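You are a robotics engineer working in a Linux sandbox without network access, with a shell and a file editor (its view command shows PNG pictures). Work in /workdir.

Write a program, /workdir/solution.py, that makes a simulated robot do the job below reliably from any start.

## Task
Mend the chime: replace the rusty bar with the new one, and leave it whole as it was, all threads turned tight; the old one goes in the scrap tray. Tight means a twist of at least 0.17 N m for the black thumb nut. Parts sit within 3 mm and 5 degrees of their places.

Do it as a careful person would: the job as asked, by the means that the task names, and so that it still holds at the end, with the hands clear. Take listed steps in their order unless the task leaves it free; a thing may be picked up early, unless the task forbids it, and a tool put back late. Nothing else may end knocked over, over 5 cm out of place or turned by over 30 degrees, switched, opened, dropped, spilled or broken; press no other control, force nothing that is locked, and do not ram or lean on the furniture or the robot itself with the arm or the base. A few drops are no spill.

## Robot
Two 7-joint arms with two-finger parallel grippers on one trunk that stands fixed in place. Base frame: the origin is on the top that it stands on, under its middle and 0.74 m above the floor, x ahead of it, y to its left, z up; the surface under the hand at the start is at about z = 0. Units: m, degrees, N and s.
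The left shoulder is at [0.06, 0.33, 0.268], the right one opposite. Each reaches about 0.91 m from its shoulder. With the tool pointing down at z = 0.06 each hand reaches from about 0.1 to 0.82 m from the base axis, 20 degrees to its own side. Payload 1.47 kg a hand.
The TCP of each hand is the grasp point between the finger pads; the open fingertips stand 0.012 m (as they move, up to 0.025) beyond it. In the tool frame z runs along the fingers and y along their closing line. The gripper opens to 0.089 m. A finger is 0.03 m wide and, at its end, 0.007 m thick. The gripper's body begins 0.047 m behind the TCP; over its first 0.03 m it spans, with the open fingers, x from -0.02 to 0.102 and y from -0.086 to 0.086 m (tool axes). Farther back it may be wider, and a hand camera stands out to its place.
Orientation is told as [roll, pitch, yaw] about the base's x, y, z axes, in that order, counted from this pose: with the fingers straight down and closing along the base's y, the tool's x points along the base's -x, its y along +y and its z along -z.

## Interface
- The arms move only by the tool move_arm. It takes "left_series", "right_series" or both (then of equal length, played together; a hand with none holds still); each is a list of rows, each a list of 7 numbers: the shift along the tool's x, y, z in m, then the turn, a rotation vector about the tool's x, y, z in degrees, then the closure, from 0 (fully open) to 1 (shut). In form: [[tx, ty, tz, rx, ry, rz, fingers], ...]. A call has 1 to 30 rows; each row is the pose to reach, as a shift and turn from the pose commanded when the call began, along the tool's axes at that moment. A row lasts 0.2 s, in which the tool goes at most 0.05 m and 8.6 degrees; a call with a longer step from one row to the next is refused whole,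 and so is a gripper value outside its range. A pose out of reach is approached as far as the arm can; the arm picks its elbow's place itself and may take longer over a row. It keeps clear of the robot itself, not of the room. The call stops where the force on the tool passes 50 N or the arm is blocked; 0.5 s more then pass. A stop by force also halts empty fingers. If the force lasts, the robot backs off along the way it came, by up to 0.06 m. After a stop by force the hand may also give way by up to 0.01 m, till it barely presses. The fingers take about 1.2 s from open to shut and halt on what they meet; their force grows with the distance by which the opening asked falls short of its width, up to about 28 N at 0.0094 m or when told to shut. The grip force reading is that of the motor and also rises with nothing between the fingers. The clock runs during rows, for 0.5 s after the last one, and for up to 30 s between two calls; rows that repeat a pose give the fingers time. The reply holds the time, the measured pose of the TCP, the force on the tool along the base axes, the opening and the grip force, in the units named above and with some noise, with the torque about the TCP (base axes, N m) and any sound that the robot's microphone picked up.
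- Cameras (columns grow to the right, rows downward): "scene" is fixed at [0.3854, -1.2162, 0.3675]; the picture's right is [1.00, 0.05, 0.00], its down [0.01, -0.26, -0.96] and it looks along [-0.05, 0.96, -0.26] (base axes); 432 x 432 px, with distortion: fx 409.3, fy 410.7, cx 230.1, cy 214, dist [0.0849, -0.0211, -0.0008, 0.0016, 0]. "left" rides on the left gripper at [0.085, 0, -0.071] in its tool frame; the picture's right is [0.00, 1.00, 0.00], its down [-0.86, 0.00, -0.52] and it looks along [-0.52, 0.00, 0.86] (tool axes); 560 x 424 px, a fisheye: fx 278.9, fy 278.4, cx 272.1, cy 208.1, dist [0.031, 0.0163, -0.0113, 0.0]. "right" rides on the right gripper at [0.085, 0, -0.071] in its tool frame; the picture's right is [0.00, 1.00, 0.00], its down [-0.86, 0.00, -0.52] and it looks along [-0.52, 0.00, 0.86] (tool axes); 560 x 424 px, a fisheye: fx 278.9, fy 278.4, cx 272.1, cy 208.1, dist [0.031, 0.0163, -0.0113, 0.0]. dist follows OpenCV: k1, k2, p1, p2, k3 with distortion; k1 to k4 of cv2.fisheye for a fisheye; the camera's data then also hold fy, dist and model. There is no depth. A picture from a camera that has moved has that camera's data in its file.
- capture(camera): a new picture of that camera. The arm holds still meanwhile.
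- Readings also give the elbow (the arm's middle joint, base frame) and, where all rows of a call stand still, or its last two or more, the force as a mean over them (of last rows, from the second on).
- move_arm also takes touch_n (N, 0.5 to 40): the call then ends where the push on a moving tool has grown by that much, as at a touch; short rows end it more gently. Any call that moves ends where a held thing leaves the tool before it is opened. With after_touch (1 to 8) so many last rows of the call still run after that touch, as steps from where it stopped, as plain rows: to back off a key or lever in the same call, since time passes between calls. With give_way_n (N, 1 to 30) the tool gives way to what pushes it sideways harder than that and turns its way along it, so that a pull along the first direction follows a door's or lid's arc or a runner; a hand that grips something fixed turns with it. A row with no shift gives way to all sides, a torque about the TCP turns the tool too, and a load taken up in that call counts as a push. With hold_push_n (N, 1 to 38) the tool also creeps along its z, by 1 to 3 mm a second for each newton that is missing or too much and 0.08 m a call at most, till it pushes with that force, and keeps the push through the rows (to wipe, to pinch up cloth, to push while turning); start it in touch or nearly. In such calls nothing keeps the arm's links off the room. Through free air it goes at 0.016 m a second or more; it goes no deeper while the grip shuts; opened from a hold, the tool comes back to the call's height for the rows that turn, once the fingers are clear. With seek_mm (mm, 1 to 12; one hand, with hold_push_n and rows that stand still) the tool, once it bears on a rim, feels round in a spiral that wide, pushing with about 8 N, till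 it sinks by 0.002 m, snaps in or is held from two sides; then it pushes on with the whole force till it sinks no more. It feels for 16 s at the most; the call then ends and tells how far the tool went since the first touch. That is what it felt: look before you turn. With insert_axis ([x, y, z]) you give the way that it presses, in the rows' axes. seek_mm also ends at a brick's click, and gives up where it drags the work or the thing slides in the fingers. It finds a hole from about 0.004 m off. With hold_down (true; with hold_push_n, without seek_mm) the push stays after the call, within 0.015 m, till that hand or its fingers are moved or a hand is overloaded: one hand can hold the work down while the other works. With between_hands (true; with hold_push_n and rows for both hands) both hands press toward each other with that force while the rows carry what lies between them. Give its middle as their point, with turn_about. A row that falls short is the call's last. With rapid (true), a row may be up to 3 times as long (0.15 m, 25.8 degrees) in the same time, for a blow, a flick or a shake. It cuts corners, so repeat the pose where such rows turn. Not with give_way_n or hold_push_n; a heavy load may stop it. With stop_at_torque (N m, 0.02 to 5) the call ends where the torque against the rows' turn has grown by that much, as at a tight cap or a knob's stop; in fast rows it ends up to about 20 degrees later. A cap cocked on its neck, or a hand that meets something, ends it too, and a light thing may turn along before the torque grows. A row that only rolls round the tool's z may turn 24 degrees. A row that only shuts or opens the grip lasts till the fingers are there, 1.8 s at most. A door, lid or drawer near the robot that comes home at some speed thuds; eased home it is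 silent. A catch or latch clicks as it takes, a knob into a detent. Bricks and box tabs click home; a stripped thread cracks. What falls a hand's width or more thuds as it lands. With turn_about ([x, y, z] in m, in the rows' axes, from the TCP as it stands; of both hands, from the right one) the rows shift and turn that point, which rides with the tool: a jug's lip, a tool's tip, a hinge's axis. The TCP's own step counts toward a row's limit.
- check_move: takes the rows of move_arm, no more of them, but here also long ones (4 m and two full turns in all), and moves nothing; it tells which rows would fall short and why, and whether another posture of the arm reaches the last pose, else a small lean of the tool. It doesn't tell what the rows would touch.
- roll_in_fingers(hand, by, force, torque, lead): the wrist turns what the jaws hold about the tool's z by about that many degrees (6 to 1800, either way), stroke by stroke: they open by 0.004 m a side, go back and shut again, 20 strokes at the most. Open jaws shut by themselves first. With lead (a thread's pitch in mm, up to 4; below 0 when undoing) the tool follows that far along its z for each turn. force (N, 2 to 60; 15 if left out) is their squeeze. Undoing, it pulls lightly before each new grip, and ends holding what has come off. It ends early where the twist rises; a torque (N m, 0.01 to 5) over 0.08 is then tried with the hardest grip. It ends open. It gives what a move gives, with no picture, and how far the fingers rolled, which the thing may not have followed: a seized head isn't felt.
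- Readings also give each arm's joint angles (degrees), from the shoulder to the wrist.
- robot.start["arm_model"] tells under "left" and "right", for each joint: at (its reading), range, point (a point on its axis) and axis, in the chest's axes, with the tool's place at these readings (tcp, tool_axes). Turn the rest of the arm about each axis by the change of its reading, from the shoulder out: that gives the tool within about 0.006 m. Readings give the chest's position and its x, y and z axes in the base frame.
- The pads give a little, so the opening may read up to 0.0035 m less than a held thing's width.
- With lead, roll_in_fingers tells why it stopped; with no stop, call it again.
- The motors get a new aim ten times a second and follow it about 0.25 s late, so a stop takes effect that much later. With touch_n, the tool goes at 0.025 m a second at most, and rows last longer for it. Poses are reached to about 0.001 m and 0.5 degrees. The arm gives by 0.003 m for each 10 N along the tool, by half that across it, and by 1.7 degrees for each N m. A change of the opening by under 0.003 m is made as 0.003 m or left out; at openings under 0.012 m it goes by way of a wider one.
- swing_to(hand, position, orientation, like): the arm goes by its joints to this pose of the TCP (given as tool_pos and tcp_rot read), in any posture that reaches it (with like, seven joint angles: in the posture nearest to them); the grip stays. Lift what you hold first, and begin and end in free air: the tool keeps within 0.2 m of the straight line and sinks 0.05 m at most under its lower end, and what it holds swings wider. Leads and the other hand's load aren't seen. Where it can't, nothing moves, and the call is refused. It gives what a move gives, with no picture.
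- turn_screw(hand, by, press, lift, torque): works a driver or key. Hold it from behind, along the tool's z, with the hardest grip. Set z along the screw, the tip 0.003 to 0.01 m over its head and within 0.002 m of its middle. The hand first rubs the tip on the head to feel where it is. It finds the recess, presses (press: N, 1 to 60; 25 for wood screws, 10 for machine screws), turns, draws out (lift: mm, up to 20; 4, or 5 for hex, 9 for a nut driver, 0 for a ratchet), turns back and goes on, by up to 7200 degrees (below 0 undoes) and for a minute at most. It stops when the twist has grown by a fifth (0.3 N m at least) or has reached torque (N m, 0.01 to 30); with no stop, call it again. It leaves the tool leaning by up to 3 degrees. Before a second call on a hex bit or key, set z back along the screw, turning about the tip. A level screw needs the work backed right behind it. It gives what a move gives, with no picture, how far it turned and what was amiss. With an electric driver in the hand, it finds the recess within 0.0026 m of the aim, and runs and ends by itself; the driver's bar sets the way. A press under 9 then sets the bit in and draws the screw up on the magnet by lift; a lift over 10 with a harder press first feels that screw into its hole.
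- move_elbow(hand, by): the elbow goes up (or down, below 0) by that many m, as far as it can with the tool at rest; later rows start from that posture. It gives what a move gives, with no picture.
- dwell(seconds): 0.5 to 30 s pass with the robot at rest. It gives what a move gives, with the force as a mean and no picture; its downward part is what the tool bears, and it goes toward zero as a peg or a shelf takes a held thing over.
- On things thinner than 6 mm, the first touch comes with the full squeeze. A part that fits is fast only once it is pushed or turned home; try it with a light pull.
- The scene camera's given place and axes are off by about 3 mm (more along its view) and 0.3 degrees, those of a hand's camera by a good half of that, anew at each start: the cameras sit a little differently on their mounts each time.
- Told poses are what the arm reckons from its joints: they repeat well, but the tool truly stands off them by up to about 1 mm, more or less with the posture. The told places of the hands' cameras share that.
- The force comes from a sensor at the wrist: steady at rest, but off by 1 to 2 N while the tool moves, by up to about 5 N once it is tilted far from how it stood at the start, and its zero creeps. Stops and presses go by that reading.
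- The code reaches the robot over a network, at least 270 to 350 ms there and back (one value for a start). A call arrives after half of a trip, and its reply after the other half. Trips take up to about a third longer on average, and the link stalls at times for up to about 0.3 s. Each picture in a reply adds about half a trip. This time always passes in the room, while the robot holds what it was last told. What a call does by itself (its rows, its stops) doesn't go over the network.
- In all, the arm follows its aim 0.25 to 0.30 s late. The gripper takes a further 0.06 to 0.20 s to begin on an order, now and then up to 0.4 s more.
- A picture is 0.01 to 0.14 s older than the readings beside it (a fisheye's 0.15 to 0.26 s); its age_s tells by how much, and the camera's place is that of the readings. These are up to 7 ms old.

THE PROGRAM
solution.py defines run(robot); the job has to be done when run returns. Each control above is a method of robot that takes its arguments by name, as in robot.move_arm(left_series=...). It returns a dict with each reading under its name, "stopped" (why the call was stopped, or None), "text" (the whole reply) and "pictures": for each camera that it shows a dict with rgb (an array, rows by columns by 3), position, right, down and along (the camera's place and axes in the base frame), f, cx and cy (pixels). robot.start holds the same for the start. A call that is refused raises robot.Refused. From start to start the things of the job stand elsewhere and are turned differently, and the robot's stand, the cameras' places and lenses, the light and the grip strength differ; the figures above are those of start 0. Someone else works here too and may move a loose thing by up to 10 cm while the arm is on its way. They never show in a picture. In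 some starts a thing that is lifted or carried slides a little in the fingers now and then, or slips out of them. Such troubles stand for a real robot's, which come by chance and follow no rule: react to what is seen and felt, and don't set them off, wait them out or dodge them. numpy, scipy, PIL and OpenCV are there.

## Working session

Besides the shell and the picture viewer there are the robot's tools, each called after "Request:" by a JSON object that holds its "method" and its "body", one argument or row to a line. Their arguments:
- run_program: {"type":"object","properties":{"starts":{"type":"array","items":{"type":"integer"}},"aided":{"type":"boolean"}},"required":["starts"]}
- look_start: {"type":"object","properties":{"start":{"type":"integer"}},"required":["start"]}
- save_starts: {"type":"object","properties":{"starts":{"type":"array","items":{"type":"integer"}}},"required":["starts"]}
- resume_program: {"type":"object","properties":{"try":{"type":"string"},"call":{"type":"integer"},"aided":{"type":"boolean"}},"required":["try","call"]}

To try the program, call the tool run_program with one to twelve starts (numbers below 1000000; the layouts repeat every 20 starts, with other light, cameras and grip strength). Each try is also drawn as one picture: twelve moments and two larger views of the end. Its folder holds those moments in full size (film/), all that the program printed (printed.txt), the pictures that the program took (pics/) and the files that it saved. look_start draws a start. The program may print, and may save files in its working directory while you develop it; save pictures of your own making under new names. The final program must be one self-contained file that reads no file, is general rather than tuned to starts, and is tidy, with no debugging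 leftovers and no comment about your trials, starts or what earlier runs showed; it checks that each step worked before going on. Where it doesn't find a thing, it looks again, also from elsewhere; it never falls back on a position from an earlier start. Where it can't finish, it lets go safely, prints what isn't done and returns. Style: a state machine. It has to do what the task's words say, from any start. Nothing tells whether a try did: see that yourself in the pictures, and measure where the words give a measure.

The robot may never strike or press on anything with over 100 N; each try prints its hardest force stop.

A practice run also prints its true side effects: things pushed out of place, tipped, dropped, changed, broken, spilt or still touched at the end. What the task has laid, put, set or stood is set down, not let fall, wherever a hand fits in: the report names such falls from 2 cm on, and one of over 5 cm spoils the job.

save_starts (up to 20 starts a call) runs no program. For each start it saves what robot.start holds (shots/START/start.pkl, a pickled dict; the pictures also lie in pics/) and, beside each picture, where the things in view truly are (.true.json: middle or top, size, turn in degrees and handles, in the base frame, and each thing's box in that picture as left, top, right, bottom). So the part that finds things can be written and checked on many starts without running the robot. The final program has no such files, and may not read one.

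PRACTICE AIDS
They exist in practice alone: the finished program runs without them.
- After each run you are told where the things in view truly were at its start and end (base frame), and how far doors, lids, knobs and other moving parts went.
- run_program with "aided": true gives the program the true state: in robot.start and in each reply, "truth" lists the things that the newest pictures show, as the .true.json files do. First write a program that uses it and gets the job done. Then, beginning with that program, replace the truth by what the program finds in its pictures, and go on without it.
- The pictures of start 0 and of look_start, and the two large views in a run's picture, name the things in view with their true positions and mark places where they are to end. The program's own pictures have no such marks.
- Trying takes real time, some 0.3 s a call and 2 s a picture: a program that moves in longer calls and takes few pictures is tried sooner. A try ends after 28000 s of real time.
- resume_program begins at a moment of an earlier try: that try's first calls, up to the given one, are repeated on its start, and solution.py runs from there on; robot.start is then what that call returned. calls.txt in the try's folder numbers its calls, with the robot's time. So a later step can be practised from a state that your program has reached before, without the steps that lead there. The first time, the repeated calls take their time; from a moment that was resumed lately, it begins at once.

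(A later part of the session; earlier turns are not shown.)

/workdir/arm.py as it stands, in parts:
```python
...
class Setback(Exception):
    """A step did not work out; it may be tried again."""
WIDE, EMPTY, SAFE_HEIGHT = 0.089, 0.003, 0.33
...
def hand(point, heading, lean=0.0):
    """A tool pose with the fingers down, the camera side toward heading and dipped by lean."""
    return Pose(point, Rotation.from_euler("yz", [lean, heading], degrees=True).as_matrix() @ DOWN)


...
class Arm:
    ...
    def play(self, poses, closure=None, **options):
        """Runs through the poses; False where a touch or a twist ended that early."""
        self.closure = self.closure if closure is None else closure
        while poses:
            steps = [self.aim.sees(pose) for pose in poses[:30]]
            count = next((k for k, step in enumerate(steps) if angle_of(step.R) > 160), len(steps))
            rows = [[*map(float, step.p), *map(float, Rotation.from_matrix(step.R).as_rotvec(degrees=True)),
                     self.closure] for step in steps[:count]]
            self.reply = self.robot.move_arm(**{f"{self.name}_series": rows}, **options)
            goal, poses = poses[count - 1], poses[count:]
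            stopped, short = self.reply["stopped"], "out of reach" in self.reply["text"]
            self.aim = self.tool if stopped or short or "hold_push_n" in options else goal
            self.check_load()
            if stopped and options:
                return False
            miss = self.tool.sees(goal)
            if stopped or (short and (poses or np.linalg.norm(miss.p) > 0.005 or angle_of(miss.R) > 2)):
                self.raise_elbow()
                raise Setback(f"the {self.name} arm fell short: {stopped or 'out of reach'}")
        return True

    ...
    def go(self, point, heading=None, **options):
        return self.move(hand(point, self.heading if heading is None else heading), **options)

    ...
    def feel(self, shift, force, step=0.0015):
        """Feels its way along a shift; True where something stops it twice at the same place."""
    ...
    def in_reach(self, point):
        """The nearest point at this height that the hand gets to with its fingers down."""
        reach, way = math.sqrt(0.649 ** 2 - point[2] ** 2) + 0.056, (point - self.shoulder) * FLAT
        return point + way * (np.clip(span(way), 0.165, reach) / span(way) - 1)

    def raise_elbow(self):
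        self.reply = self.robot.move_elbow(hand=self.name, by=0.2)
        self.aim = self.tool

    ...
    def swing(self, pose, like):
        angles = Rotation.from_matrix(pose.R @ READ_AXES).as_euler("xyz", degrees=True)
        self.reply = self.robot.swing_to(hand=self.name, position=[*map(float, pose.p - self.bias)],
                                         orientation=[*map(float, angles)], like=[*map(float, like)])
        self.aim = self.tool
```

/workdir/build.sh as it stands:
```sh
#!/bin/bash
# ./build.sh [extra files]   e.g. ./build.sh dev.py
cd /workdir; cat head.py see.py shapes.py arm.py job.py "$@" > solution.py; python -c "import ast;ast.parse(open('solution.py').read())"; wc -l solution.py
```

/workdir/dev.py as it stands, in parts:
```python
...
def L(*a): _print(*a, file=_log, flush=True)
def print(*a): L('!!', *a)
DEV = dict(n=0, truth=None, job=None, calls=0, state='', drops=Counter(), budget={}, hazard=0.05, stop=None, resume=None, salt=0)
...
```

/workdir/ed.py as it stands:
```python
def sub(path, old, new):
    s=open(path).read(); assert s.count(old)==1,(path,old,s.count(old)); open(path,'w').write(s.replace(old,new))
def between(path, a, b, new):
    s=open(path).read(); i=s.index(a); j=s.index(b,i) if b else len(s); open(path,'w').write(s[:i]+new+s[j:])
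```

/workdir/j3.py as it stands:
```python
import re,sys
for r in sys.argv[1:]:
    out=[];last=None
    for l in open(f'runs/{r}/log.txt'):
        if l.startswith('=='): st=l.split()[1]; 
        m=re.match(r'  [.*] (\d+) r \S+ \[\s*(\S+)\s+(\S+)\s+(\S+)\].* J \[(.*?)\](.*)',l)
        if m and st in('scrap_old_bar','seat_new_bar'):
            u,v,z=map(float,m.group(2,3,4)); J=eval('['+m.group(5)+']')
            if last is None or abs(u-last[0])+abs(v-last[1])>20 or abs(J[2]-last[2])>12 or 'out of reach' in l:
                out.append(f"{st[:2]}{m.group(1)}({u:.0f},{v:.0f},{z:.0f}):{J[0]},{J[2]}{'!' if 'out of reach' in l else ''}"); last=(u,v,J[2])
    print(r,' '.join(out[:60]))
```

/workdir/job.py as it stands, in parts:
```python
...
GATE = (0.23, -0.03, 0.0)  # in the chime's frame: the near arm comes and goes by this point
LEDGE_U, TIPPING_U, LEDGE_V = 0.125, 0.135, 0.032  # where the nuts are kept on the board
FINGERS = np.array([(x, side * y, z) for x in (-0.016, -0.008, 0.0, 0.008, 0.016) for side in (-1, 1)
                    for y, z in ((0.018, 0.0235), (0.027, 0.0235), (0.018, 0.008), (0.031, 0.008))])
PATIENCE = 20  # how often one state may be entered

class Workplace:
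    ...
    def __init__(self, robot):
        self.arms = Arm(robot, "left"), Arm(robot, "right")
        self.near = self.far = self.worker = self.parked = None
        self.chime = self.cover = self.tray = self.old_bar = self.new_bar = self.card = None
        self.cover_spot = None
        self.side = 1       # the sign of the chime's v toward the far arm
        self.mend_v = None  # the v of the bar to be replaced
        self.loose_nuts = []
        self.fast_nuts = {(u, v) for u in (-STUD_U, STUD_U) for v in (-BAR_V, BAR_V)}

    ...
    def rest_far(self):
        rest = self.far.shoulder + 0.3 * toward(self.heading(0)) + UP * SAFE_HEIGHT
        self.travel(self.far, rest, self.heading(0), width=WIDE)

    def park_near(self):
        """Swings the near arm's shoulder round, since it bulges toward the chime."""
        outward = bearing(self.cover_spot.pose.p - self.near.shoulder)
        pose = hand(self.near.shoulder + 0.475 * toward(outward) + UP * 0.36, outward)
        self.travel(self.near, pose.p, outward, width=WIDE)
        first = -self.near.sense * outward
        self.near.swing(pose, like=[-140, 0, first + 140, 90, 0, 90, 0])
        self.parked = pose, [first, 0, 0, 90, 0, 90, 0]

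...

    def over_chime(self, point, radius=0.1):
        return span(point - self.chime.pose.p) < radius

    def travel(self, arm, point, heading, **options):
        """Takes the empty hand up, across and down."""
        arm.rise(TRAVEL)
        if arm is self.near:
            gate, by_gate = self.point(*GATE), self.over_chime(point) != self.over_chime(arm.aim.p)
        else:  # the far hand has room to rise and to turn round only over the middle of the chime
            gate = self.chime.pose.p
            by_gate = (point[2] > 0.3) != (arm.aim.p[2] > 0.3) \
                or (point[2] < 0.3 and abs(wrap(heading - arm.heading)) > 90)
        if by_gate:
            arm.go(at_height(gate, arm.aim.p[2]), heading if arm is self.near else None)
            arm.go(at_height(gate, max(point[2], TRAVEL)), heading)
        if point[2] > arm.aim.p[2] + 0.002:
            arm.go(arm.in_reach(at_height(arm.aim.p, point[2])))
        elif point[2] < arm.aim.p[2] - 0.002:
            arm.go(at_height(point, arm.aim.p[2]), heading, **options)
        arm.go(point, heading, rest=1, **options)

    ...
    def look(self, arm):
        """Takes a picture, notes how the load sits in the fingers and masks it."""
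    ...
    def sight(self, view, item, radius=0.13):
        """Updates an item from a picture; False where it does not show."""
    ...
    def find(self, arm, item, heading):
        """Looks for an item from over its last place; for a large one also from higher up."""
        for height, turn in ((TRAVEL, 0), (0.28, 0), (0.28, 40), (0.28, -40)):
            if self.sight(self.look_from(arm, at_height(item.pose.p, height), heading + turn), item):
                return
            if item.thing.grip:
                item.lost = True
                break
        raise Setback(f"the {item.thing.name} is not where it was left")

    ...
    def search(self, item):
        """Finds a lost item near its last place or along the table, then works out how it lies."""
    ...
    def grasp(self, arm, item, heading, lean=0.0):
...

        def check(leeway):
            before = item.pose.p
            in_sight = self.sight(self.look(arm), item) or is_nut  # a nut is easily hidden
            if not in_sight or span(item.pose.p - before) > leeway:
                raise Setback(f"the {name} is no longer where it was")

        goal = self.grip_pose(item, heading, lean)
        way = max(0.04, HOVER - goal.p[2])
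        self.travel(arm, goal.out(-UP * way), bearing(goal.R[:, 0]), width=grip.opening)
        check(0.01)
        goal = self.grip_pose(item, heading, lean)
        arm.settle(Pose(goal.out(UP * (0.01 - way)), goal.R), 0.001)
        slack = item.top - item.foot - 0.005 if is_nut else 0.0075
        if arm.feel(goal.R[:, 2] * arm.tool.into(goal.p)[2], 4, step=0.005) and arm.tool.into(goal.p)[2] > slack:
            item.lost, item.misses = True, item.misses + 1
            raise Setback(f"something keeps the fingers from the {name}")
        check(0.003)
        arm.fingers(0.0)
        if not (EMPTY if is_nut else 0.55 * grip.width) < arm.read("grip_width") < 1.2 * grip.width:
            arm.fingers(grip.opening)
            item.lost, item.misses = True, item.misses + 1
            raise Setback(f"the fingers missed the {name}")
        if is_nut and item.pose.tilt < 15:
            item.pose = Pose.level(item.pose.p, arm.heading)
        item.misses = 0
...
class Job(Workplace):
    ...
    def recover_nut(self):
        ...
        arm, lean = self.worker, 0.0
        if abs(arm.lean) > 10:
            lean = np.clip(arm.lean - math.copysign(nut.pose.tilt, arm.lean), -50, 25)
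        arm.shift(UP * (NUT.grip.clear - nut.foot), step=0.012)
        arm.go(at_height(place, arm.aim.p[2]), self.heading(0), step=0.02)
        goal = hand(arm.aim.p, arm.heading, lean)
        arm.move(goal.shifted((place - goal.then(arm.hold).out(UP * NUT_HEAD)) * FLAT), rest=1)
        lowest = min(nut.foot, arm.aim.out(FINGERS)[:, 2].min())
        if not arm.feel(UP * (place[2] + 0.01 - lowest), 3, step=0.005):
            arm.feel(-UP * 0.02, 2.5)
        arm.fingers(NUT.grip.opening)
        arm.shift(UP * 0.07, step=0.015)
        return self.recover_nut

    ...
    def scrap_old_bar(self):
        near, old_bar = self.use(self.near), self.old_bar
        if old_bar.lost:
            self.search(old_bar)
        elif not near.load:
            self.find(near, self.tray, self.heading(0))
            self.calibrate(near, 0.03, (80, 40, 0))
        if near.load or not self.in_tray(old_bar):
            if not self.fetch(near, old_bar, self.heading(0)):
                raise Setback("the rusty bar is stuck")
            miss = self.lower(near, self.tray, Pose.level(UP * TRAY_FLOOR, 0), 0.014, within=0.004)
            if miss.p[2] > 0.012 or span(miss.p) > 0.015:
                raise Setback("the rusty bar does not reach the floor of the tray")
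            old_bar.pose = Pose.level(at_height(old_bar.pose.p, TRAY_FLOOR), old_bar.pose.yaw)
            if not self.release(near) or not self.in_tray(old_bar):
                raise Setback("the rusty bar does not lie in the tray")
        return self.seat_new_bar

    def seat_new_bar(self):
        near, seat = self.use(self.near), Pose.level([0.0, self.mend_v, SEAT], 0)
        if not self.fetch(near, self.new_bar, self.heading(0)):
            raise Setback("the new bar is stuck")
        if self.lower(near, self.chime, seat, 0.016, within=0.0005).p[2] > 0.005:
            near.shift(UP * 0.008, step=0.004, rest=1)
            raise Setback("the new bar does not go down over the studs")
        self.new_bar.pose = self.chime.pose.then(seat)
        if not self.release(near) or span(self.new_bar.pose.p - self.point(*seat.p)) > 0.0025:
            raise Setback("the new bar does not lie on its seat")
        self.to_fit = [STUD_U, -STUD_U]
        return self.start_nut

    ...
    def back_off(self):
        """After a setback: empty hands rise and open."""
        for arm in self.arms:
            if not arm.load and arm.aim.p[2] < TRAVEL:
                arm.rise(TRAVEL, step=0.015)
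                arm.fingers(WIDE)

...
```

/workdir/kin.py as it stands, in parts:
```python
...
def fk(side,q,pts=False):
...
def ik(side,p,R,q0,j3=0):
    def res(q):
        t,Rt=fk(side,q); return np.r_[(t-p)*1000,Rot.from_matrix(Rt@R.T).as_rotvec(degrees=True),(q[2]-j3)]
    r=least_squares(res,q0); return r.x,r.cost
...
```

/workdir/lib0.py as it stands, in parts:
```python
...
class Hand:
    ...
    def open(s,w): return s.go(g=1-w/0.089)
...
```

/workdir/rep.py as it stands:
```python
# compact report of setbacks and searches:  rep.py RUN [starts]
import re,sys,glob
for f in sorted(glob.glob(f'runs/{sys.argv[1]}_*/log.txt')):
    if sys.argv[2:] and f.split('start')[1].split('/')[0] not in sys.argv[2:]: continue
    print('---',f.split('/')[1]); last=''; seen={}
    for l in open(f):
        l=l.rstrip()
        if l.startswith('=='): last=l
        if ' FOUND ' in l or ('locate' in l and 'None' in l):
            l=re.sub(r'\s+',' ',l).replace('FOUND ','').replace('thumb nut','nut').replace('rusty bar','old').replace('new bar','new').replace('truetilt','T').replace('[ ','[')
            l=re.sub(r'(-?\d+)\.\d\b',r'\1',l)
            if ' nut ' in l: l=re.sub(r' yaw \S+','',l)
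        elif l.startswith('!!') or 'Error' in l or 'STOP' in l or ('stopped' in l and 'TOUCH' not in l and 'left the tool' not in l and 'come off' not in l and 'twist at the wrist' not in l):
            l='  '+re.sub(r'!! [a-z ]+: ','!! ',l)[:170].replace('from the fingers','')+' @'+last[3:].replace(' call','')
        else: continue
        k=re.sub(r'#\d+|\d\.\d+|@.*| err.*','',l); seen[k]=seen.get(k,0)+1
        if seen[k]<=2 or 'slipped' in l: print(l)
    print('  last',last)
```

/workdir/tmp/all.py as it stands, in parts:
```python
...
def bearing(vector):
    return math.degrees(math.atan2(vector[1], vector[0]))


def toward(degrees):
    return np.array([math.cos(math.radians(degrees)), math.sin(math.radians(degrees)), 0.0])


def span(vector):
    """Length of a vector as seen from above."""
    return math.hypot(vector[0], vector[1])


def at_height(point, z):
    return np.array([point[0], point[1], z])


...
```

```bash
cd /workdir && cat > e5.py <<'E'
from ed import *
sub('arm.py','''                self.raise_elbow()
                raise Setback(''','''                raise Setback(''')
sub('job.py','''PATIENCE = 20 ''','''# Turns of the near arm's first joint. Parked, the shoulder bulges away from the chime;
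# with the elbow out, the hand gets down to the bar that lies closest to the shoulder.
PARKED, ELBOW_UP, ELBOW_OUT = -140, -45, 95
PATIENCE = 20 ''')
sub('job.py','''        self.near = self.far = self.worker = self.parked = None
''','''        self.near = self.far = self.worker = None
        self.posture = self.work_posture = ELBOW_UP
''')
between('job.py','''    def park_near(self):''','''    def over_chime(''','''    def turn_shoulder(self, posture):
        """Stands the near arm's upper arm upright and turns the shoulder under it."""
        near, outward = self.near, bearing(self.cover_spot.pose.p - self.near.shoulder)
        pose = hand(near.shoulder + 0.475 * toward(outward) + UP * 0.36, outward)
        self.travel(near, pose.p, outward, width=WIDE)
        near.swing(pose, like=[posture, 0, -near.sense * outward - posture, 90, 0, 90, 0])
        self.posture = posture

    def use(self, arm):
        """Takes the other arm out of the way of this one."""
        if arm is self.near and self.worker is not arm:
            self.rest_far()
        posture = self.work_posture if arm is self.near else PARKED
        if posture != self.posture:
            self.turn_shoulder(posture)
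        self.worker = arm
        return arm

''')
sub('job.py','''            arm.go(at_height(point, arm.aim.p[2]), heading, **options)''','''            arm.go(arm.in_reach(at_height(point, arm.aim.p[2])), heading, **options)''')
sub('job.py','''        def check(leeway):
            before = item.pose.p
            in_sight = self.sight(self.look(arm), item) or is_nut  # a nut is easily hidden
            if not in_sight or span(item.pose.p - before) > leeway:
''','''        def check(leeway, may_hide):
            before = item.pose.p
            if not (self.sight(self.look(arm), item) or may_hide) or span(item.pose.p - before) > leeway:
''')
sub('job.py','check(0.01)','check(0.01, may_hide=is_nut)')
sub('job.py','check(0.003)','check(0.003, may_hide=item.thing is not COVER)')
sub('job.py','''        if not arm.feel(UP * (place[2] + 0.01 - lowest), 3, step=0.005):
            arm.feel(-UP * 0.02, 2.5)
''','''        arm.feel(UP * (place[2] - lowest + (0.004 if lean else -0.01)), 3, step=0.003)
''')
sub('job.py','0.125, 0.135, 0.032','0.125, 0.138, 0.032')
sub('job.py','''        near, old_bar = self.use(self.near), self.old_bar
''','''        self.work_posture = ELBOW_OUT
        near, old_bar = self.use(self.near), self.old_bar
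''')
sub('job.py','''        self.to_fit = [STUD_U, -STUD_U]
''','''        self.work_posture, self.to_fit = ELBOW_UP, [STUD_U, -STUD_U]
''')
sub('job.py','''        """After a setback: empty hands rise and open."""
''','''        """After a setback: empty hands rise and open, and the near arm takes its posture anew."""
        if self.cover and self.worker is self.near and not self.near.load:
            self.posture = None
''')
E
python e5.py; sed -n '/def travel/,/def carry/p' job.py; grep -n "parked\|park_near" job.py dev.py
```

```text
    def travel(self, arm, point, heading, **options):
        """Takes the empty hand up, across and down."""
        arm.rise(TRAVEL)
        if arm is self.near:
            gate, by_gate = self.point(*GATE), self.over_chime(point) != self.over_chime(arm.aim.p)
        else:  # the far hand has room to rise and to turn round only over the middle of the chime
            gate = self.chime.pose.p
            by_gate = (point[2] > 0.3) != (arm.aim.p[2] > 0.3) \
                or (point[2] < 0.3 and abs(wrap(heading - arm.heading)) > 90)
        if by_gate:
            arm.go(at_height(gate, arm.aim.p[2]), heading if arm is self.near else None)
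            arm.go(at_height(gate, max(point[2], TRAVEL)), heading)
        if point[2] > arm.aim.p[2] + 0.002:
            arm.go(arm.in_reach(at_height(arm.aim.p, point[2])))
        elif point[2] < arm.aim.p[2] - 0.002:
            arm.go(arm.in_reach(at_height(point, arm.aim.p[2])), heading, **options)
        arm.go(point, heading, rest=1, **options)

    def carry(self, arm, goal):
```

```bash
cd /workdir && cat > c1.py <<'E'
DEV['salt'] = 1
def SETUP(job):
    kinds = ['lay_nut_aside', 'start_nut', 'scrap_old_bar', 'seat_new_bar', 'close_cover']
    DEV['budget'] = {k: 1 for k in DEV['rng'].choice(kinds, 2, replace=False, p=[.15, .25, .15, .2, .25])}; DEV['hazard'] = 0.06; L('budget', DEV['budget'])
E
./build.sh dev.py c1.py
```

```text
1454 solution.py
```

Request:
{"method": "run_program", "body": {
  "starts": [14,16,19,9,13,5,3,8],
  "aided": true
}}

```text
start 14: the program ran to its end; ended at 1734 s after 804 calls; force stops 0; side effects: none; picture: runs/034_start14/film.png
truly, at the start (base frame, m): new bar middle [0.421, -0.334, 0.019], turned -26.0 degrees; chime cover middle [0.191, -0.163, 0.057], turned -45.0 degrees; scrap tray top [0.509, -0.516, 0.004], turned -45.0 degrees; leaflet middle [0.472, -0.076, 0.133], turned -37.0 degrees; scrap tray middle [0.509, -0.516, 0.013], turned -45.0 degrees; card rest middle [0.421, -0.334, 0.009], turned -26.0 degrees; door chime base middle [0.191, -0.163, 0.03], turned -45.0 degrees
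truly, at the end (base frame, m): brass tone bar middle [0.224, -0.129, 0.052], turned -45.0 degrees; new bar middle [0.421, -0.334, 0.019], turned -26.0 degrees; black thumb nut middle [0.071, -0.105, 0.026], turned -30.0 degrees; black thumb nut middle [0.302, -0.228, 0.026], turned -106.0 degrees; black thumb nut middle [0.193, -0.097, 0.062], turned -45.0 degrees; black thumb nut middle [0.256, -0.161, 0.062], turned -45.0 degrees; chime cover middle [0.394, -0.67, 0.039], turned -45.0 degrees; rusty bar middle [0.159, -0.194, 0.052], turned -45.0 degrees; scrap tray top [0.509, -0.516, 0.004], turned -45.0 degrees; door chime base middle [0.192, -0.161, 0.03], turned -45.0 degrees; leaflet middle [0.472, -0.076, 0.133], turned -37.0 degrees; card rest middle [0.421, -0.334, 0.009], turned -26.0 degrees

start 16: the program ran to its end; ended at 2431 s after 1095 calls; force stops 0; side effects: none; picture: runs/034_start16/film.png
truly, at the start (base frame, m): new bar middle [0.428, -0.346, 0.019], turned -38.0 degrees; chime cover middle [0.262, -0.163, 0.057], turned -45.0 degrees; scrap tray top [0.58, -0.516, 0.004], turned -45.0 degrees; card rest middle [0.428, -0.346, 0.009], turned -38.0 degrees; scrap tray middle [0.58, -0.516, 0.013], turned -45.0 degrees; leaflet middle [0.573, -0.095, 0.133], turned -28.0 degrees; door chime base middle [0.262, -0.163, 0.03], turned -45.0 degrees
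truly, at the end (base frame, m): brass tone bar middle [0.295, -0.13, 0.052], turned -46.0 degrees; new bar middle [0.23, -0.194, 0.052], turned -46.0 degrees; black thumb nut middle [0.26, -0.226, 0.062], turned -84.0 degrees; black thumb nut middle [0.264, -0.097, 0.062], turned -59.0 degrees; black thumb nut middle [0.326, -0.162, 0.062], turned -62.0 degrees; chime cover middle [0.262, -0.162, 0.057], turned -46.0 degrees; rusty bar middle [0.58, -0.517, 0.006], turned -45.0 degrees; scrap tray top [0.58, -0.516, 0.004], turned -45.0 degrees; card rest middle [0.428, -0.346, 0.009], turned -39.0 degrees; leaflet middle [0.573, -0.095, 0.133], turned -28.0 degrees; door chime base middle [0.262, -0.162, 0.03], turned -46.0 degrees; scrap tray middle [0.58, -0.516, 0.013], turned -45.0 degrees

start 19: the program ran to its end; ended at 1677 s after 650 calls; force stops 0; side effects: none; picture: runs/034_start19/film.png
truly, at the start (base frame, m): new bar middle [0.478, 0.315, 0.019], turned 33.0 degrees; chime cover middle [0.233, 0.191, 0.057], turned 45.0 degrees; scrap tray top [0.587, 0.509, 0.004], turned 45.0 degrees; leaflet middle [0.285, 0.604, 0.133], turned 36.0 degrees; door chime base middle [0.233, 0.191, 0.03], turned 45.0 degrees; card rest middle [0.478, 0.315, 0.009], turned 33.0 degrees; scrap tray middle [0.587, 0.509, 0.013], turned 45.0 degrees
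truly, at the end (base frame, m): chime cover middle [0.234, 0.185, 0.057], turned 45.0 degrees; rusty bar middle [0.587, 0.51, 0.006], turned 45.0 degrees; scrap tray top [0.587, 0.509, 0.004], turned 45.0 degrees; card rest middle [0.467, 0.32, 0.009], turned 36.0 degrees; leaflet middle [0.285, 0.604, 0.133], turned 36.0 degrees; door chime base middle [0.234, 0.185, 0.03], turned 44.0 degrees; scrap tray middle [0.587, 0.509, 0.013], turned 45.0 degrees

start 9: the program ran to its end; ended at 1251 s after 488 calls; force stops 0; side effects: none; picture: runs/034_start9/film.png
truly, at the start (base frame, m): new bar middle [0.216, -0.437, 0.019], turned -78.0 degrees; chime cover middle [0.226, -0.198, 0.057], turned -45.0 degrees; scrap tray top [0.544, -0.552, 0.004], turned -45.0 degrees; leaflet middle [0.631, -0.172, 0.133], turned -42.0 degrees; scrap tray middle [0.544, -0.552, 0.013], turned -45.0 degrees; card rest middle [0.216, -0.437, 0.009], turned -78.0 degrees; door chime base middle [0.226, -0.198, 0.03], turned -45.0 degrees
truly, at the end (base frame, m): brass tone bar middle [0.26, -0.164, 0.052], turned -45.0 degrees; new bar middle [0.215, -0.437, 0.019], turned -78.0 degrees; black thumb nut middle [0.107, -0.141, 0.026], turned -165.0 degrees; black thumb nut middle [0.338, -0.263, 0.026], turned -104.0 degrees; black thumb nut middle [0.228, -0.132, 0.062], turned -45.0 degrees; black thumb nut middle [0.291, -0.196, 0.062], turned -45.0 degrees; chime cover middle [0.391, -0.674, 0.039], turned -45.0 degrees; rusty bar middle [0.543, -0.55, 0.006], turned -45.0 degrees; scrap tray top [0.544, -0.552, 0.004], turned -45.0 degrees; card rest middle [0.216, -0.437, 0.009], turned -78.0 degrees; door chime base middle [0.227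, -0.197, 0.03], turned -45.0 degrees; scrap tray middle [0.544, -0.552, 0.013], turned -45.0 degrees

start 13: the program ran to its end; ended at 1473 s after 655 calls; force stops 0; side effects: none; picture: runs/034_start13/film.png
truly, at the start (base frame, m): new bar middle [0.442, -0.324, 0.019], turned -22.0 degrees; chime cover middle [0.226, -0.198, 0.057], turned -45.0 degrees; scrap tray top [0.544, -0.552, 0.004], turned -45.0 degrees; scrap tray middle [0.544, -0.552, 0.013], turned -45.0 degrees; leaflet middle [0.611, -0.143, 0.133], turned -64.0 degrees; card rest middle [0.442, -0.324, 0.009], turned -22.0 degrees; door chime base middle [0.226, -0.198, 0.03], turned -45.0 degrees
truly, at the end (base frame, m): brass tone bar middle [0.259, -0.164, 0.052], turned -45.0 degrees; new bar middle [0.442, -0.324, 0.019], turned -22.0 degrees; black thumb nut middle [0.105, -0.143, 0.026], turned -105.0 degrees; black thumb nut middle [0.337, -0.263, 0.026], turned -128.0 degrees; black thumb nut middle [0.227, -0.133, 0.062], turned -45.0 degrees; black thumb nut middle [0.291, -0.196, 0.062], turned -45.0 degrees; rusty bar middle [0.194, -0.229, 0.052], turned -45.0 degrees; scrap tray top [0.544, -0.552, 0.004], turned -45.0 degrees; door chime base middle [0.226, -0.197, 0.03], turned -45.0 degrees; card rest middle [0.442, -0.324, 0.009], turned -22.0 degrees; leaflet middle [0.611, -0.143, 0.133], turned -64.0 degrees

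start 5: the program ran to its end; ended at 1438 s after 647 calls; force stops 0; side effects: none; picture: runs/034_start5/film.png
truly, at the start (base frame, m): new bar middle [0.467, -0.325, 0.019], turned -84.0 degrees; chime cover middle [0.226, -0.198, 0.057], turned -45.0 degrees; scrap tray top [0.544, -0.552, 0.004], turned -45.0 degrees; leaflet middle [0.611, -0.051, 0.133], turned -50.0 degrees; scrap tray middle [0.544, -0.552, 0.013], turned -45.0 degrees; card rest middle [0.467, -0.325, 0.009], turned -84.0 degrees; door chime base middle [0.226, -0.198, 0.03], turned -45.0 degrees
truly, at the end (base frame, m): brass tone bar middle [0.26, -0.165, 0.052], turned -45.0 degrees; new bar middle [0.467, -0.325, 0.019], turned -84.0 degrees; black thumb nut middle [0.105, -0.142, 0.026], turned -107.0 degrees; black thumb nut middle [0.339, -0.264, 0.026], turned -104.0 degrees; black thumb nut middle [0.228, -0.133, 0.062], turned -45.0 degrees; black thumb nut middle [0.292, -0.196, 0.062], turned -45.0 degrees; chime cover middle [0.392, -0.675, 0.039], turned -45.0 degrees; rusty bar middle [0.195, -0.229, 0.052], turned -45.0 degrees; scrap tray top [0.544, -0.552, 0.004], turned -45.0 degrees; door chime base middle [0.227, -0.197, 0.03], turned -45.0 degrees; card rest middle [0.467, -0.325, 0.009], turned -84.0 degrees; leaflet middle [0.611, -0.051, 0.133], turned -50.0 degrees

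start 3: the program ran to its end; ended at 1557 s after 525 calls; force stops 0; side effects: none; picture: runs/034_start3/film.png
truly, at the start (base frame, m): new bar middle [0.413, -0.37, 0.019], turned -78.0 degrees; chime cover middle [0.226, -0.198, 0.057], turned -45.0 degrees; scrap tray top [0.544, -0.552, 0.004], turned -45.0 degrees; leaflet middle [0.569, -0.05, 0.133], turned -49.0 degrees; card rest middle [0.413, -0.37, 0.009], turned -78.0 degrees; door chime base middle [0.226, -0.198, 0.03], turned -45.0 degrees; scrap tray middle [0.544, -0.552, 0.013], turned -45.0 degrees
truly, at the end (base frame, m): brass tone bar middle [0.262, -0.161, 0.052], turned -46.0 degrees; new bar middle [0.197, -0.226, 0.052], turned -46.0 degrees; black thumb nut middle [0.228, -0.258, 0.062], turned 1.0 degrees; black thumb nut middle [0.231, -0.129, 0.062], turned -59.0 degrees; black thumb nut middle [0.294, -0.193, 0.062], turned -64.0 degrees; chime cover middle [0.229, -0.194, 0.057], turned -45.0 degrees; rusty bar middle [0.543, -0.55, 0.006], turned -45.0 degrees; scrap tray top [0.545, -0.552, 0.004], turned -45.0 degrees; card rest middle [0.414, -0.37, 0.009], turned -78.0 degrees; door chime base middle [0.229, -0.194, 0.03], turned -46.0 degrees; scrap tray middle [0.545, -0.552, 0.013], turned -45.0 degrees; leaflet middle [0.569, -0.05, 0.133], turned -49.0 degrees

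start 8: the program ran to its end; ended at 868 s after 304 calls; force stops 0; side effects: chime new bar is still touched; picture: runs/034_start8/film.png
truly, at the start (base frame, m): new bar middle [0.313, -0.452, 0.019], turned -13.0 degrees; chime cover middle [0.226, -0.198, 0.057], turned -45.0 degrees; scrap tray top [0.544, -0.552, 0.004], turned -45.0 degrees; leaflet middle [0.651, -0.118, 0.133], turned -36.0 degrees; card rest middle [0.313, -0.452, 0.009], turned -13.0 degrees; scrap tray middle [0.544, -0.552, 0.013], turned -45.0 degrees; door chime base middle [0.226, -0.198, 0.03], turned -45.0 degrees
truly, at the end (base frame, m): brass tone bar middle [0.26, -0.164, 0.052], turned -45.0 degrees; new bar middle [0.222, -0.253, 0.081], turned -45.0 degrees; black thumb nut middle [0.107, -0.142, 0.026], turned -44.0 degrees; black thumb nut middle [0.337, -0.264, 0.026], turned -106.0 degrees; black thumb nut middle [0.228, -0.132, 0.062], turned -45.0 degrees; black thumb nut middle [0.291, -0.196, 0.062], turned -45.0 degrees; chime cover middle [0.42, -0.688, 0.039], turned -45.0 degrees; rusty bar middle [0.544, -0.551, 0.006], turned -45.0 degrees; scrap tray top [0.544, -0.552, 0.004], turned -45.0 degrees; door chime base middle [0.227, -0.197, 0.03], turned -45.0 degrees; card rest middle [0.313, -0.451, 0.009], turned -13.0 degrees; leaflet middle [0.651, -0.118, 0.133], turned -36.0 degrees; scrap tray middle [0.544, -0.552, 0.013], turned -45.0 degrees
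```

```bash
cd /workdir; python rep.py 034 | cut -c1-150 | head -90; cat > j3.py <<'E'
import re,sys
for r in sys.argv[1:]:
    out=[];last=None
    for l in open(f'runs/{r}/log.txt'):
        if l.startswith('=='): st=l.split()[1]; 
        m=re.match(r'  [.*] (\d+) r \S+ \[\s*(\S+)\s+(\S+)\s+(\S+)\].* J \[(.*?)\](.*)',l)
        if m and st in('scrap_old_bar','seat_new_bar'):
            u,v,z=map(float,m.group(2,3,4)); J=eval('['+m.group(5)+']')
            if last is None or abs(u-last[0])+abs(v-last[1])>20 or abs(J[2]-last[2])>12 or 'out of reach' in l:
                out.append(f"{st[:2]}{m.group(1)}({u:.0f},{v:.0f},{z:.0f}):{J[0]},{J[1]},{J[2]}{'!' if 'out of reach' in l else ''}"); last=(u,v,J[2])
    print(r,' '.join(out[:26]))
E
python j3.py 034_start13 034_start9 034_start8 034_start3
```

```text
--- 034_start13
  !! the thumb nut slipped  @lay_nut_aside 128
 #41 0.93 nut [121 -44 17] tilt 1 err [0 -0 -0] T 0
  !! the right arm fell short: out of reach @scrap_old_bar 173
  !! the right arm fell short: out of reach @scrap_old_bar 199
  !! Not done: scrapping the rusty bar, seating the new bar, tightening the thumb nuts, putting the cover on, clearing the hands. @scrap_old_bar 631
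  last == scrap_old_bar call 631
--- 034_start14
  !! the cover slipped  @lay_cover_aside 62
 #25 0.99 cover [-0 0 17] yaw 179 tilt 0 err [-0 -0 -0] yaw -0 T 0
  !! the thumb nut slipped  @lay_nut_aside 143
 #43 0.96 nut [-127 -39 34] tilt 179 axis -173 err [0 0 0] T 180
 #52 0.97 nut [138 31 33] tilt 179 axis 157 err [0 -0 -0] T 180
 #61 0.89 nut [113 30 18] tilt 1 err [0 -1 0] T 0
  !! the right arm fell short: out of reach @scrap_old_bar 297
  !! the right arm fell short: out of reach @scrap_old_bar 323
  !! Not done: scrapping the rusty bar, seating the new bar, tightening the thumb nuts, putting the cover on, clearing the hands. @scrap_old_bar 778
  last == scrap_old_bar call 778
--- 034_start16
  !! the new bar slipped  @seat_new_bar 190
 #66 0.48 new [24 -57 18] yaw -179 tilt 15 axis 97 err [-54 -11 -19] yaw -11 T 165
  !! the new bar is no longer where it was @seat_new_bar 211
  !! the new bar is not where it was left @seat_new_bar 240
 #71 locate new None
 #77 0.41 new [79 -4 13] yaw 82 tilt 8 axis -97 err [21 -12 -24] yaw 70 T 165
  !! the new bar is no longer where it was @seat_new_bar 248
  !! the new bar is not where it was left @seat_new_bar 287
 #85 0.82 new [54 -10 37] yaw -168 tilt 14 axis 12 err [-0 -0 -1] yaw -0 T 165
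  !! something keeps the fingers from the new bar @seat_new_bar 296
 #92 0.54 new [68 147 14] yaw -163 tilt 58 axis -73 err [120 100 -24] yaw 4 T 165
 #100 0.84 new [55 -12 37] yaw -168 tilt 14 axis 11 err [-0 -2 -0] yaw -0 T 165
  !! something keeps the fingers from the new bar @seat_new_bar 368
 #107 0.45 new [24 -57 19] yaw 179 tilt 0 err [-55 -11 -18] yaw -12 T 165
 #114 locate new None
 #120 0.38 new [79 -4 13] yaw 83 tilt 8 axis -96 err [21 -13 -24] yaw 71 T 165
 #128 0.84 new [55 -11 37] yaw -168 tilt 14 axis 11 err [-0 -1 -0] yaw -0 T 165
 #135 0.47 new [24 -57 19] yaw 180 tilt 0 err [-55 -11 -18] yaw -12 T 165
 #142 0.82 new [63 -9 36] yaw -170 tilt 13 axis 10 err [-0 -1 -0] yaw -0 T 166
 #149 0.83 new [63 -10 35] yaw -170 tilt 13 axis 10 err [-0 -1 -1] yaw -0 T 166
  !! the new bar does not lie on its seat @seat_new_bar 601
  !! the thumb nut slipped  @start_nut 707
 #179 0.85 nut [123 -10 21] tilt 46 axis 97 err [-1 -0 -1] T 47
 #188 0.96 nut [135 45 21] tilt 47 axis -60 err [-0 -1 -1] T 48
 #197 0.97 nut [129 32 21] tilt 46 axis -2 err [-1 -1 -1] T 48
 #206 0.94 nut [137 30 17] tilt 2 err [-1 -1 0] T 0
  !! The chime is mended. @clear_hands 1091
  last == clear_hands call 1091
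--- 034_start19
  !! the thumb nut slipped  @lay_nut_aside 132
 #41 0 nut [137 -40 30] tilt 90 axis 63 err [1 -0 0] T 90
 #50 0.92 nut [126 -30 30] tilt 90 axis 0 err [0 0 -0] T 90
 #59 0.96 nut [133 -32 17] tilt 0 err [0 -0 -0] T 0
  !! the thumb nut slipped  @start_nut 338
 #101 0.93 nut [127 -32 18] tilt 0 err [1 0 0] T 0
  !! the cover slipped  @close_cover 536
 #146 0.99 cover [304 -181 8] yaw 5 tilt 6 axis -84 err [0 0 0] yaw 0 T 7
  !! the cover slipped  @close_cover 565
 #156 0.98 cover [258 -104 8] yaw 2 tilt 6 axis -88 err [-0 -0 0] yaw -0 T 7
  !! The chime is mended. @clear_hands 646
  last == clear_hands call 646
--- 034_start3
  !! the thumb nut slipped  @start_nut 220
 #76 0.93 nut [120 -38 17] tilt 1 err [-0 0 0] T 0
  !! the cover slipped  @close_cover 424
 #122 0.96 cover [124 -19 36] yaw 172 tilt 17 axis -24 err [0 0 -0] yaw 0 T 18
  !! The chime is mended. @clear_hands 521
  last == clear_hands call 521
--- 034_start5
  !! the right arm fell short: out of reach @scrap_old_bar 146
  !! the right arm fell short: out of reach @scrap_old_bar 172
  !! the rusty bar slipped  @scrap_old_bar 412
 #120 0.96 old [0 -45 50] yaw 179 tilt 0 err [-0 1 0] yaw -0 T 0
  !! Not done: scrapping the rusty bar, seating the new bar, tightening the thumb nuts, putting the cover on, clearing the hands. @scrap_old_bar 623
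  last == scrap_old_bar call 623
--- 034_start8
  !! the rusty bar slipped  @scrap_old_bar 147
 #55 0.97 old [234 -32 -0] yaw 179 tilt 0 err [-0 0 -0] yaw -0 T 0
  !! the right arm fell short: out of reach @seat_new_bar 228
  !! the right arm fell short: out of reach @seat_new_bar 246
  !! Not done: seating the new bar, tightening the thumb nuts, putting the cover on, clearing the hands. @seat_new_bar 300
  last == seat_new_bar call 300
--- 034_start9
  !! the new bar slipped  @seat_new_bar 191
 #64 0.97 new [163 -178 15] yaw 146 tilt 0 err [-0 -0 -1] yaw -0 T 0
  !! the right arm fell short: out of reach @seat_new_bar 207
  !! the right arm fell short: out of reach @seat_new_bar 236
  !! Not done: seating the new bar, tightening the thumb nuts, putting the cover on, clearing the hands. @seat_new_bar 473
  last == seat_new_bar call 473
034_start13 sc178(450,-223,359):-138,4,95 sc179(450,-223,359):79,0,-126 sc180(476,-27,358):107,-20,-118 sc183(230,-30,174):121,39,-134 sc185(30,1,189):153,75,-136 sc191(0,-45,189):145,101,-139 sc195(1,-45,114):156,109,-121 sc197(1,-45,112):157,109,-120! sc198(1,-45,175):147,103,-136 sc200(230,-30,175):109,49,-125 sc201(228,-30,361):106,47,-141 sc202(450,-221,361):86,0,-132 sc204(476,-26,360):110,-18,-123 sc207(230,-30,175):124,37,-137 sc209(30,1,190):155,74,-137 sc215(1,-45,190):147,100,-139 sc219(1,-45,116):158,108,-121 sc221(1,-45,112):158,108,-120! sc222(2,-46,175):148,102,-136 sc224(230,-32,174):107,50,-124 sc225(229,-33,360):105,48,-141 sc226(452,-224,358):83,0,-130 sc228(475,-25,361):110,-19,-122 sc231(229,-31,176):125,38,-137 sc233(29,-2,190):155,75,-137 sc239(-1,-48,191):147,101,-140
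034_start9 sc151(451,-224,360):-137,4,93 sc152(450,-223,359):65,1,-112 sc153(476,-28,359):104,-23,-112 sc156(229,-30,176):48,-46,-52 sc158(28,-0,192):56,-57,-21 sc162(29,0,192):35,-53,-4 sc164(-1,-46,193):38,-70,0 sc170(-0,-46,108):59,-72,-31 sc172(-0,-46,69):79,-95,-69 sc179(228,-29,98):74,-93,-74 sc182(474,-25,61):92,-91,-83 se193(161,-178,176):36,-99,-46 se198(163,-177,106):21,-95,-61 se199(162,-177,36):15,-90,-83 se205(162,-177,88):19,-94,-66 se206(162,-178,176):29,-93,-45 se208(161,-178,361):39,-73,-25 se209(450,-221,361):72,-64,-60 se210(450,-221,360):81,1,-128 se211(202,-118,361):103,55,-151 se216(162,-117,244):134,61,-160 se219(162,-118,116):135,56,-147 se222(190,-117,176):118,59,-143 se227(202,-118,116):107,57,-126 se230(163,-179,176):100,77,-143 se234(162,-178,77):123,56,-144!
034_start8 sc152(453,-208,360):-133,6,93 sc153(453,-208,359):66,0,-111 sc154(476,-25,360):103,-24,-111 sc157(231,-32,175):47,-46,-52 sc159(31,-1,191):55,-57,-21 sc163(31,-0,191):34,-53,-4 sc165(3,-48,191):37,-70,-1 sc171(2,-47,106):61,-74,-34 sc172(2,-47,69):79,-94,-69 sc180(232,-30,96):75,-95,-74 sc181(232,-31,175):80,-91,-60 sc183(231,-30,361):89,-72,-41 sc184(453,-211,362):84,-76,-48 sc185(454,-210,360):84,0,-129 sc186(271,-0,359):103,38,-133 sc191(232,0,252):129,36,-142 sc197(264,-0,174):115,30,-127 sc202(276,-0,115):99,27,-109 sc205(236,-33,175):114,43,-129 sc211(236,-34,24):88,17,-90 sc217(236,-33,66):104,27,-109 sc219(478,-25,67):23,37,-53 se230(242,-119,175):107,48,-136 se236(242,-118,36):105,16,-123 se243(230,-30,61):106,26,-109 se246(62,-42,98):158,74,-127!
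034_start3 sc149(453,-218,360):-143,2,98 sc150(454,-219,360):43,0,-89 sc151(476,-24,361):26,24,-68 sc154(229,-30,177):45,-43,-49 sc156(28,-1,194):52,-56,-19 sc160(28,-0,193):32,-53,-1 sc162(-2,-47,194):35,-70,1 sc168(-2,-47,110):59,-73,-31 sc170(-0,-46,70):79,-93,-68 sc177(227,-30,100):75,-95,-73 sc180(472,-23,62):92,-92,-82 se191(253,10,175):88,-87,-63 se197(253,10,36):82,-88,-87 se204(229,-30,61):72,-91,-81 se207(-1,-47,97):81,-91,-57
```

```bash
cd /workdir && grep -E "^  [.*] (209|210) r" runs/034_start9/log.txt | sed -E 's/F \[[^]]*\] Mz \S+ //' | cut -c1-120; grep -E "^  [.*] (184|185) r" runs/034_start8/log.txt | sed -E 's/F \[[^]]*\] Mz \S+ //'| cut -c1-120; python - <<'E'
from kin import *
np.set_printoptions(precision=3,suppress=True)
def path(a,b):
    a,b=np.array(a,float),np.array(b,float); p0=fk('right',a)[0]
    P=np.array([fk('right',a+t*(b-a))[0] for t in np.linspace(0,1,21)]); print(p0,P[-1],'dev',np.linalg.norm(P-p0,axis=1).max().round(3),'minz',P[:,2].min().round(3), 'at',P[np.linalg.norm(P-p0,axis=1).argmax()])
q0=[80,0,-126,95,0,85,0]; p,R=fk('right',q0)
for j3 in (-100,-80,-60,-50):
    q,c=ik('right',p,R,[80,-60,j3,95,-60,100,50],j3); print(j3,q.round(0),round(c,4),'elbow',fk('right',q,True)[2][3]); path(q0,q); path([-138,4,95,95,0,85,0],q); path([-46,0,0,95,0,85,0],q)
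E
```

```text
  . 209 r 735.3 [ 450.3 -220.8  360.6] w 0.0889 J [72, -64, -60, 90, -60, 116, 43] 
  . 210 r 737.9 [ 450.3 -220.8  360.5] w 0.0889 J [81, 1, -128, 96, 1, 84, 0] 
  . 184 r 717.9 [ 452.6 -211.3  361.5] w 0.0888 J [84, -76, -48, 88, -74, 130, 48] 
  . 185 r 720.8 [ 454.4 -210.0  359.9] w 0.0888 J [84, 0, -129, 95, 0, 85, 0] 
-100 [  33.   28. -100.   94.   28.   92.  -21.] 0.0 elbow [ 0.198 -0.302  0.53 ]
[ 0.391 -0.673  0.362] [ 0.391 -0.673  0.362] dev 0.039 minz 0.362 at [ 0.382 -0.661  0.398]
[ 0.404 -0.659  0.364] [ 0.391 -0.673  0.362] dev 0.147 minz 0.223 at [ 0.376 -0.689  0.223]
[ 0.391 -0.673  0.362] [ 0.391 -0.673  0.362] dev 0.081 minz 0.282 at [ 0.38  -0.688  0.282]
-80 [ 55. -28. -80.  94. -28.  92.  21.] 0.0 elbow [ 0.027 -0.467  0.53 ]
[ 0.391 -0.673  0.362] [ 0.391 -0.673  0.362] dev 0.035 minz 0.327 at [ 0.397 -0.667  0.327]
[ 0.404 -0.659  0.364] [ 0.391 -0.673  0.362] dev 0.137 minz 0.36 at [ 0.367 -0.625  0.491]
[ 0.391 -0.673  0.362] [ 0.391 -0.673  0.362] dev 0.089 minz 0.362 at [ 0.368 -0.652  0.445]
-60 [ 73. -64. -60.  89. -61. 117.  43.] 0.0 elbow [ 0.031 -0.585  0.419]
[ 0.391 -0.673  0.362] [ 0.391 -0.673  0.362] dev 0.083 minz 0.3 at [ 0.412 -0.62   0.302]
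[ 0.404 -0.659  0.364] [ 0.391 -0.673  0.362] dev 0.342 minz 0.362 at [ 0.241 -0.536  0.638]
[ 0.391 -0.673  0.362] [ 0.391 -0.673  0.362] dev 0.21 minz 0.362 at [ 0.302 -0.608  0.54 ]
-50 [ 82. -75. -50.  88. -73. 129.  48.] 0.0 elbow [ 0.062 -0.608  0.375]
[ 0.391 -0.673  0.362] [ 0.391 -0.673  0.362] dev 0.102 minz 0.299 at [ 0.419 -0.595  0.301]
[ 0.404 -0.659  0.364] [ 0.391 -0.673  0.362] dev 0.409 minz 0.362 at [ 0.208 -0.47   0.67 ]
[ 0.391 -0.673  0.362] [ 0.391 -0.673  0.362] dev 0.251 minz 0.362 at [ 0.273 -0.589  0.567]
```

```bash
cd /workdir && grep -h "locate .*bar" runs/03*/log.txt | grep -v None | sed -E 's/ +/ /g; s/\[ /[/g' | awk '{print}' | python -c "
import sys,re,collections
T=[];F=[]
for l in sys.stdin:
    m=re.search(r'locate (\w+) bar (\d+) (\S+) .*err \[(.*?)\]',l)
    if not m: continue
    e=max(abs(float(x)) for x in m.group(4).split()); (T if e<8 else F).append((m.group(1)[0],int(m.group(2)),float(m.group(3))))
print('true',sorted(set(T),key=lambda t:t[2])); print('false',F)"; awk '/== seat_new_bar call 296/{c++} /== start_nut/{exit} c>=1' runs/034_start16/log.txt | grep -E "^!!|FOUND|lowered|held" | cut -c1-190 | tail -22
```

```text
true [('n', 145, 0.56), ('r', 218, 0.79), ('r', 229, 0.83), ('r', 232, 0.84), ('r', 231, 0.84), ('r', 235, 0.85), ('r', 236, 0.86), ('r', 241, 0.87), ('r', 242, 0.88), ('r', 244, 0.88), ('r', 246, 0.89), ('r', 247, 0.89), ('r', 257, 0.93), ('r', 256, 0.93), ('r', 258, 0.93), ('n', 262, 0.95), ('r', 261, 0.95), ('r', 263, 0.95), ('n', 263, 0.95), ('n', 266, 0.96), ('n', 265, 0.96), ('n', 269, 0.97), ('n', 272, 0.99), ('n', 276, 1.0), ('n', 275, 1.0)]
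false [('n', 155, 0.56), ('n', 168, 0.61), ('n', 127, 0.65), ('n', 153, 0.55), ('n', 163, 0.59), ('n', 159, 0.58)]
 #128 FOUND 0.84 new bar [ 55.2 -11.7  37.2] yaw -168.1 tilt 14.6 axis 11 err [-0.5 -1.4 -0.8] yaw -0.2 truetilt 165
!! seating the new bar: something keeps the fingers from the new bar
 #135 FOUND 0.47 new bar [ 24.4 -57.8  19.6] yaw 180.0 tilt 0.5 err [-55.3 -11.9 -18.3] yaw -12.1 truetilt 165
!! seating the new bar: something keeps the fingers from the new bar
 #142 FOUND 0.82 new bar [63.0 -9.8 36.1] yaw -170.0 tilt 13.7 axis 10 err [-0.7 -1.6 -0.9] yaw -0.1 truetilt 166
!! seating the new bar: something keeps the fingers from the new bar
 #149 FOUND 0.83 new bar [ 63.1 -10.0  35.8] yaw -170.0 tilt 13.6 axis 10 err [-0.7 -1.8 -1.2] yaw -0.1 truetilt 166
 #152 held [0.7, 0.7, 0.72] [61.8  0.0 25.0] new bar [62.8 -7.6 36.0] yaw 9.8 tilt 13.6 axis 10 err [-1.3 -1.8 -0.9] yaw -1.3 truetilt 166
 #153 held [0.96, 0.96, 0.92] [62.4  0.4 24.8] new bar [ 63.6 -10.0  96.6] yaw 10.1 tilt 13.9 axis 11 err [-1.3 -2.0 -0.3] yaw -0.1 truetilt 166
 #154 held [0.92, 0.9, 0.9] [62.4  0.4 24.8] new bar [  0.3 -45.5  77.4] yaw 0.2 tilt 0.6 err [-0.6 -2.0 -0.5] yaw 0.1 truetilt 178
 #155 held [0.94, 0.96, 0.96] [62.4  0.4 24.8] new bar [  0.1 -45.4  66.1] yaw 0.2 tilt 0.3 err [-0.2 -2.1 -0.1] yaw 0.1 truetilt 178
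 #156 held [0.94, 0.92, 0.92] [62.8  0.4 24.7] new bar [  0.5 -46.6  66.0] yaw -0.3 tilt 0.2 err [-0.8 -1.4 -0.2] yaw -0.5 truetilt 178
 #157 held [0.96, 0.96, 0.96] [62.8  0.4 24.7] new bar [ -0.4 -45.9  65.9] yaw -0.3 tilt 0.1 err [-0.2 -1.9 -0.1] yaw -0.4 truetilt 178
 #158 held [0.96, 0.94, 0.96] [62.7  0.4 24.7] new bar [  0.3 -46.4  65.5] yaw -0.3 tilt 0.1 err [-0.9 -1.9  0.6] yaw -0.4 truetilt 178
 #159 held [0.96, 0.96, 0.96] [62.9  0.3 24.8] new bar [  0.6 -46.4  65.5] yaw -0.2 tilt 0.2 err [-0.8 -2.0  0.4] yaw -0.4 truetilt 178
 #160 held [0.96, 0.94, 0.94] [63.1  0.4 24.7] new bar [  0.4 -46.1  50.0] yaw -0.3 tilt 0.3 err [ 0.3 -1.6 -0.1] yaw -0.5 truetilt 178
 lowered [ 0.1 -0.2  0.1] -0.3 0.3
!! seating the new bar: the new bar does not lie on its seat
 #165 held [0.85, 0.85, 0.82] [-0.4  0.3 18.6] new bar [ -1.0 -45.4  49.4] yaw -0.3 tilt 0.4 err [-0.9 -1.3  0.3] yaw -0.4 truetilt 180
 #166 held [0.92, 0.89, 0.87] [-0.5  0.4 18.7] new bar [ -0.8 -46.6  65.9] yaw 0.3 tilt 0.1 err [-1.6 -1.3 -0.2] yaw 0.1 truetilt 180
 #167 held [0.86, 0.86, 0.87] [-0.4  0.4 18.7] new bar [  0.9 -46.1  49.9] yaw 0.4 tilt 0.1 err [-0.9 -1.7 -0.5] yaw 0.1 truetilt 180
 lowered [ 0.6  0.0 -0.3] 0.3 0.1
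```

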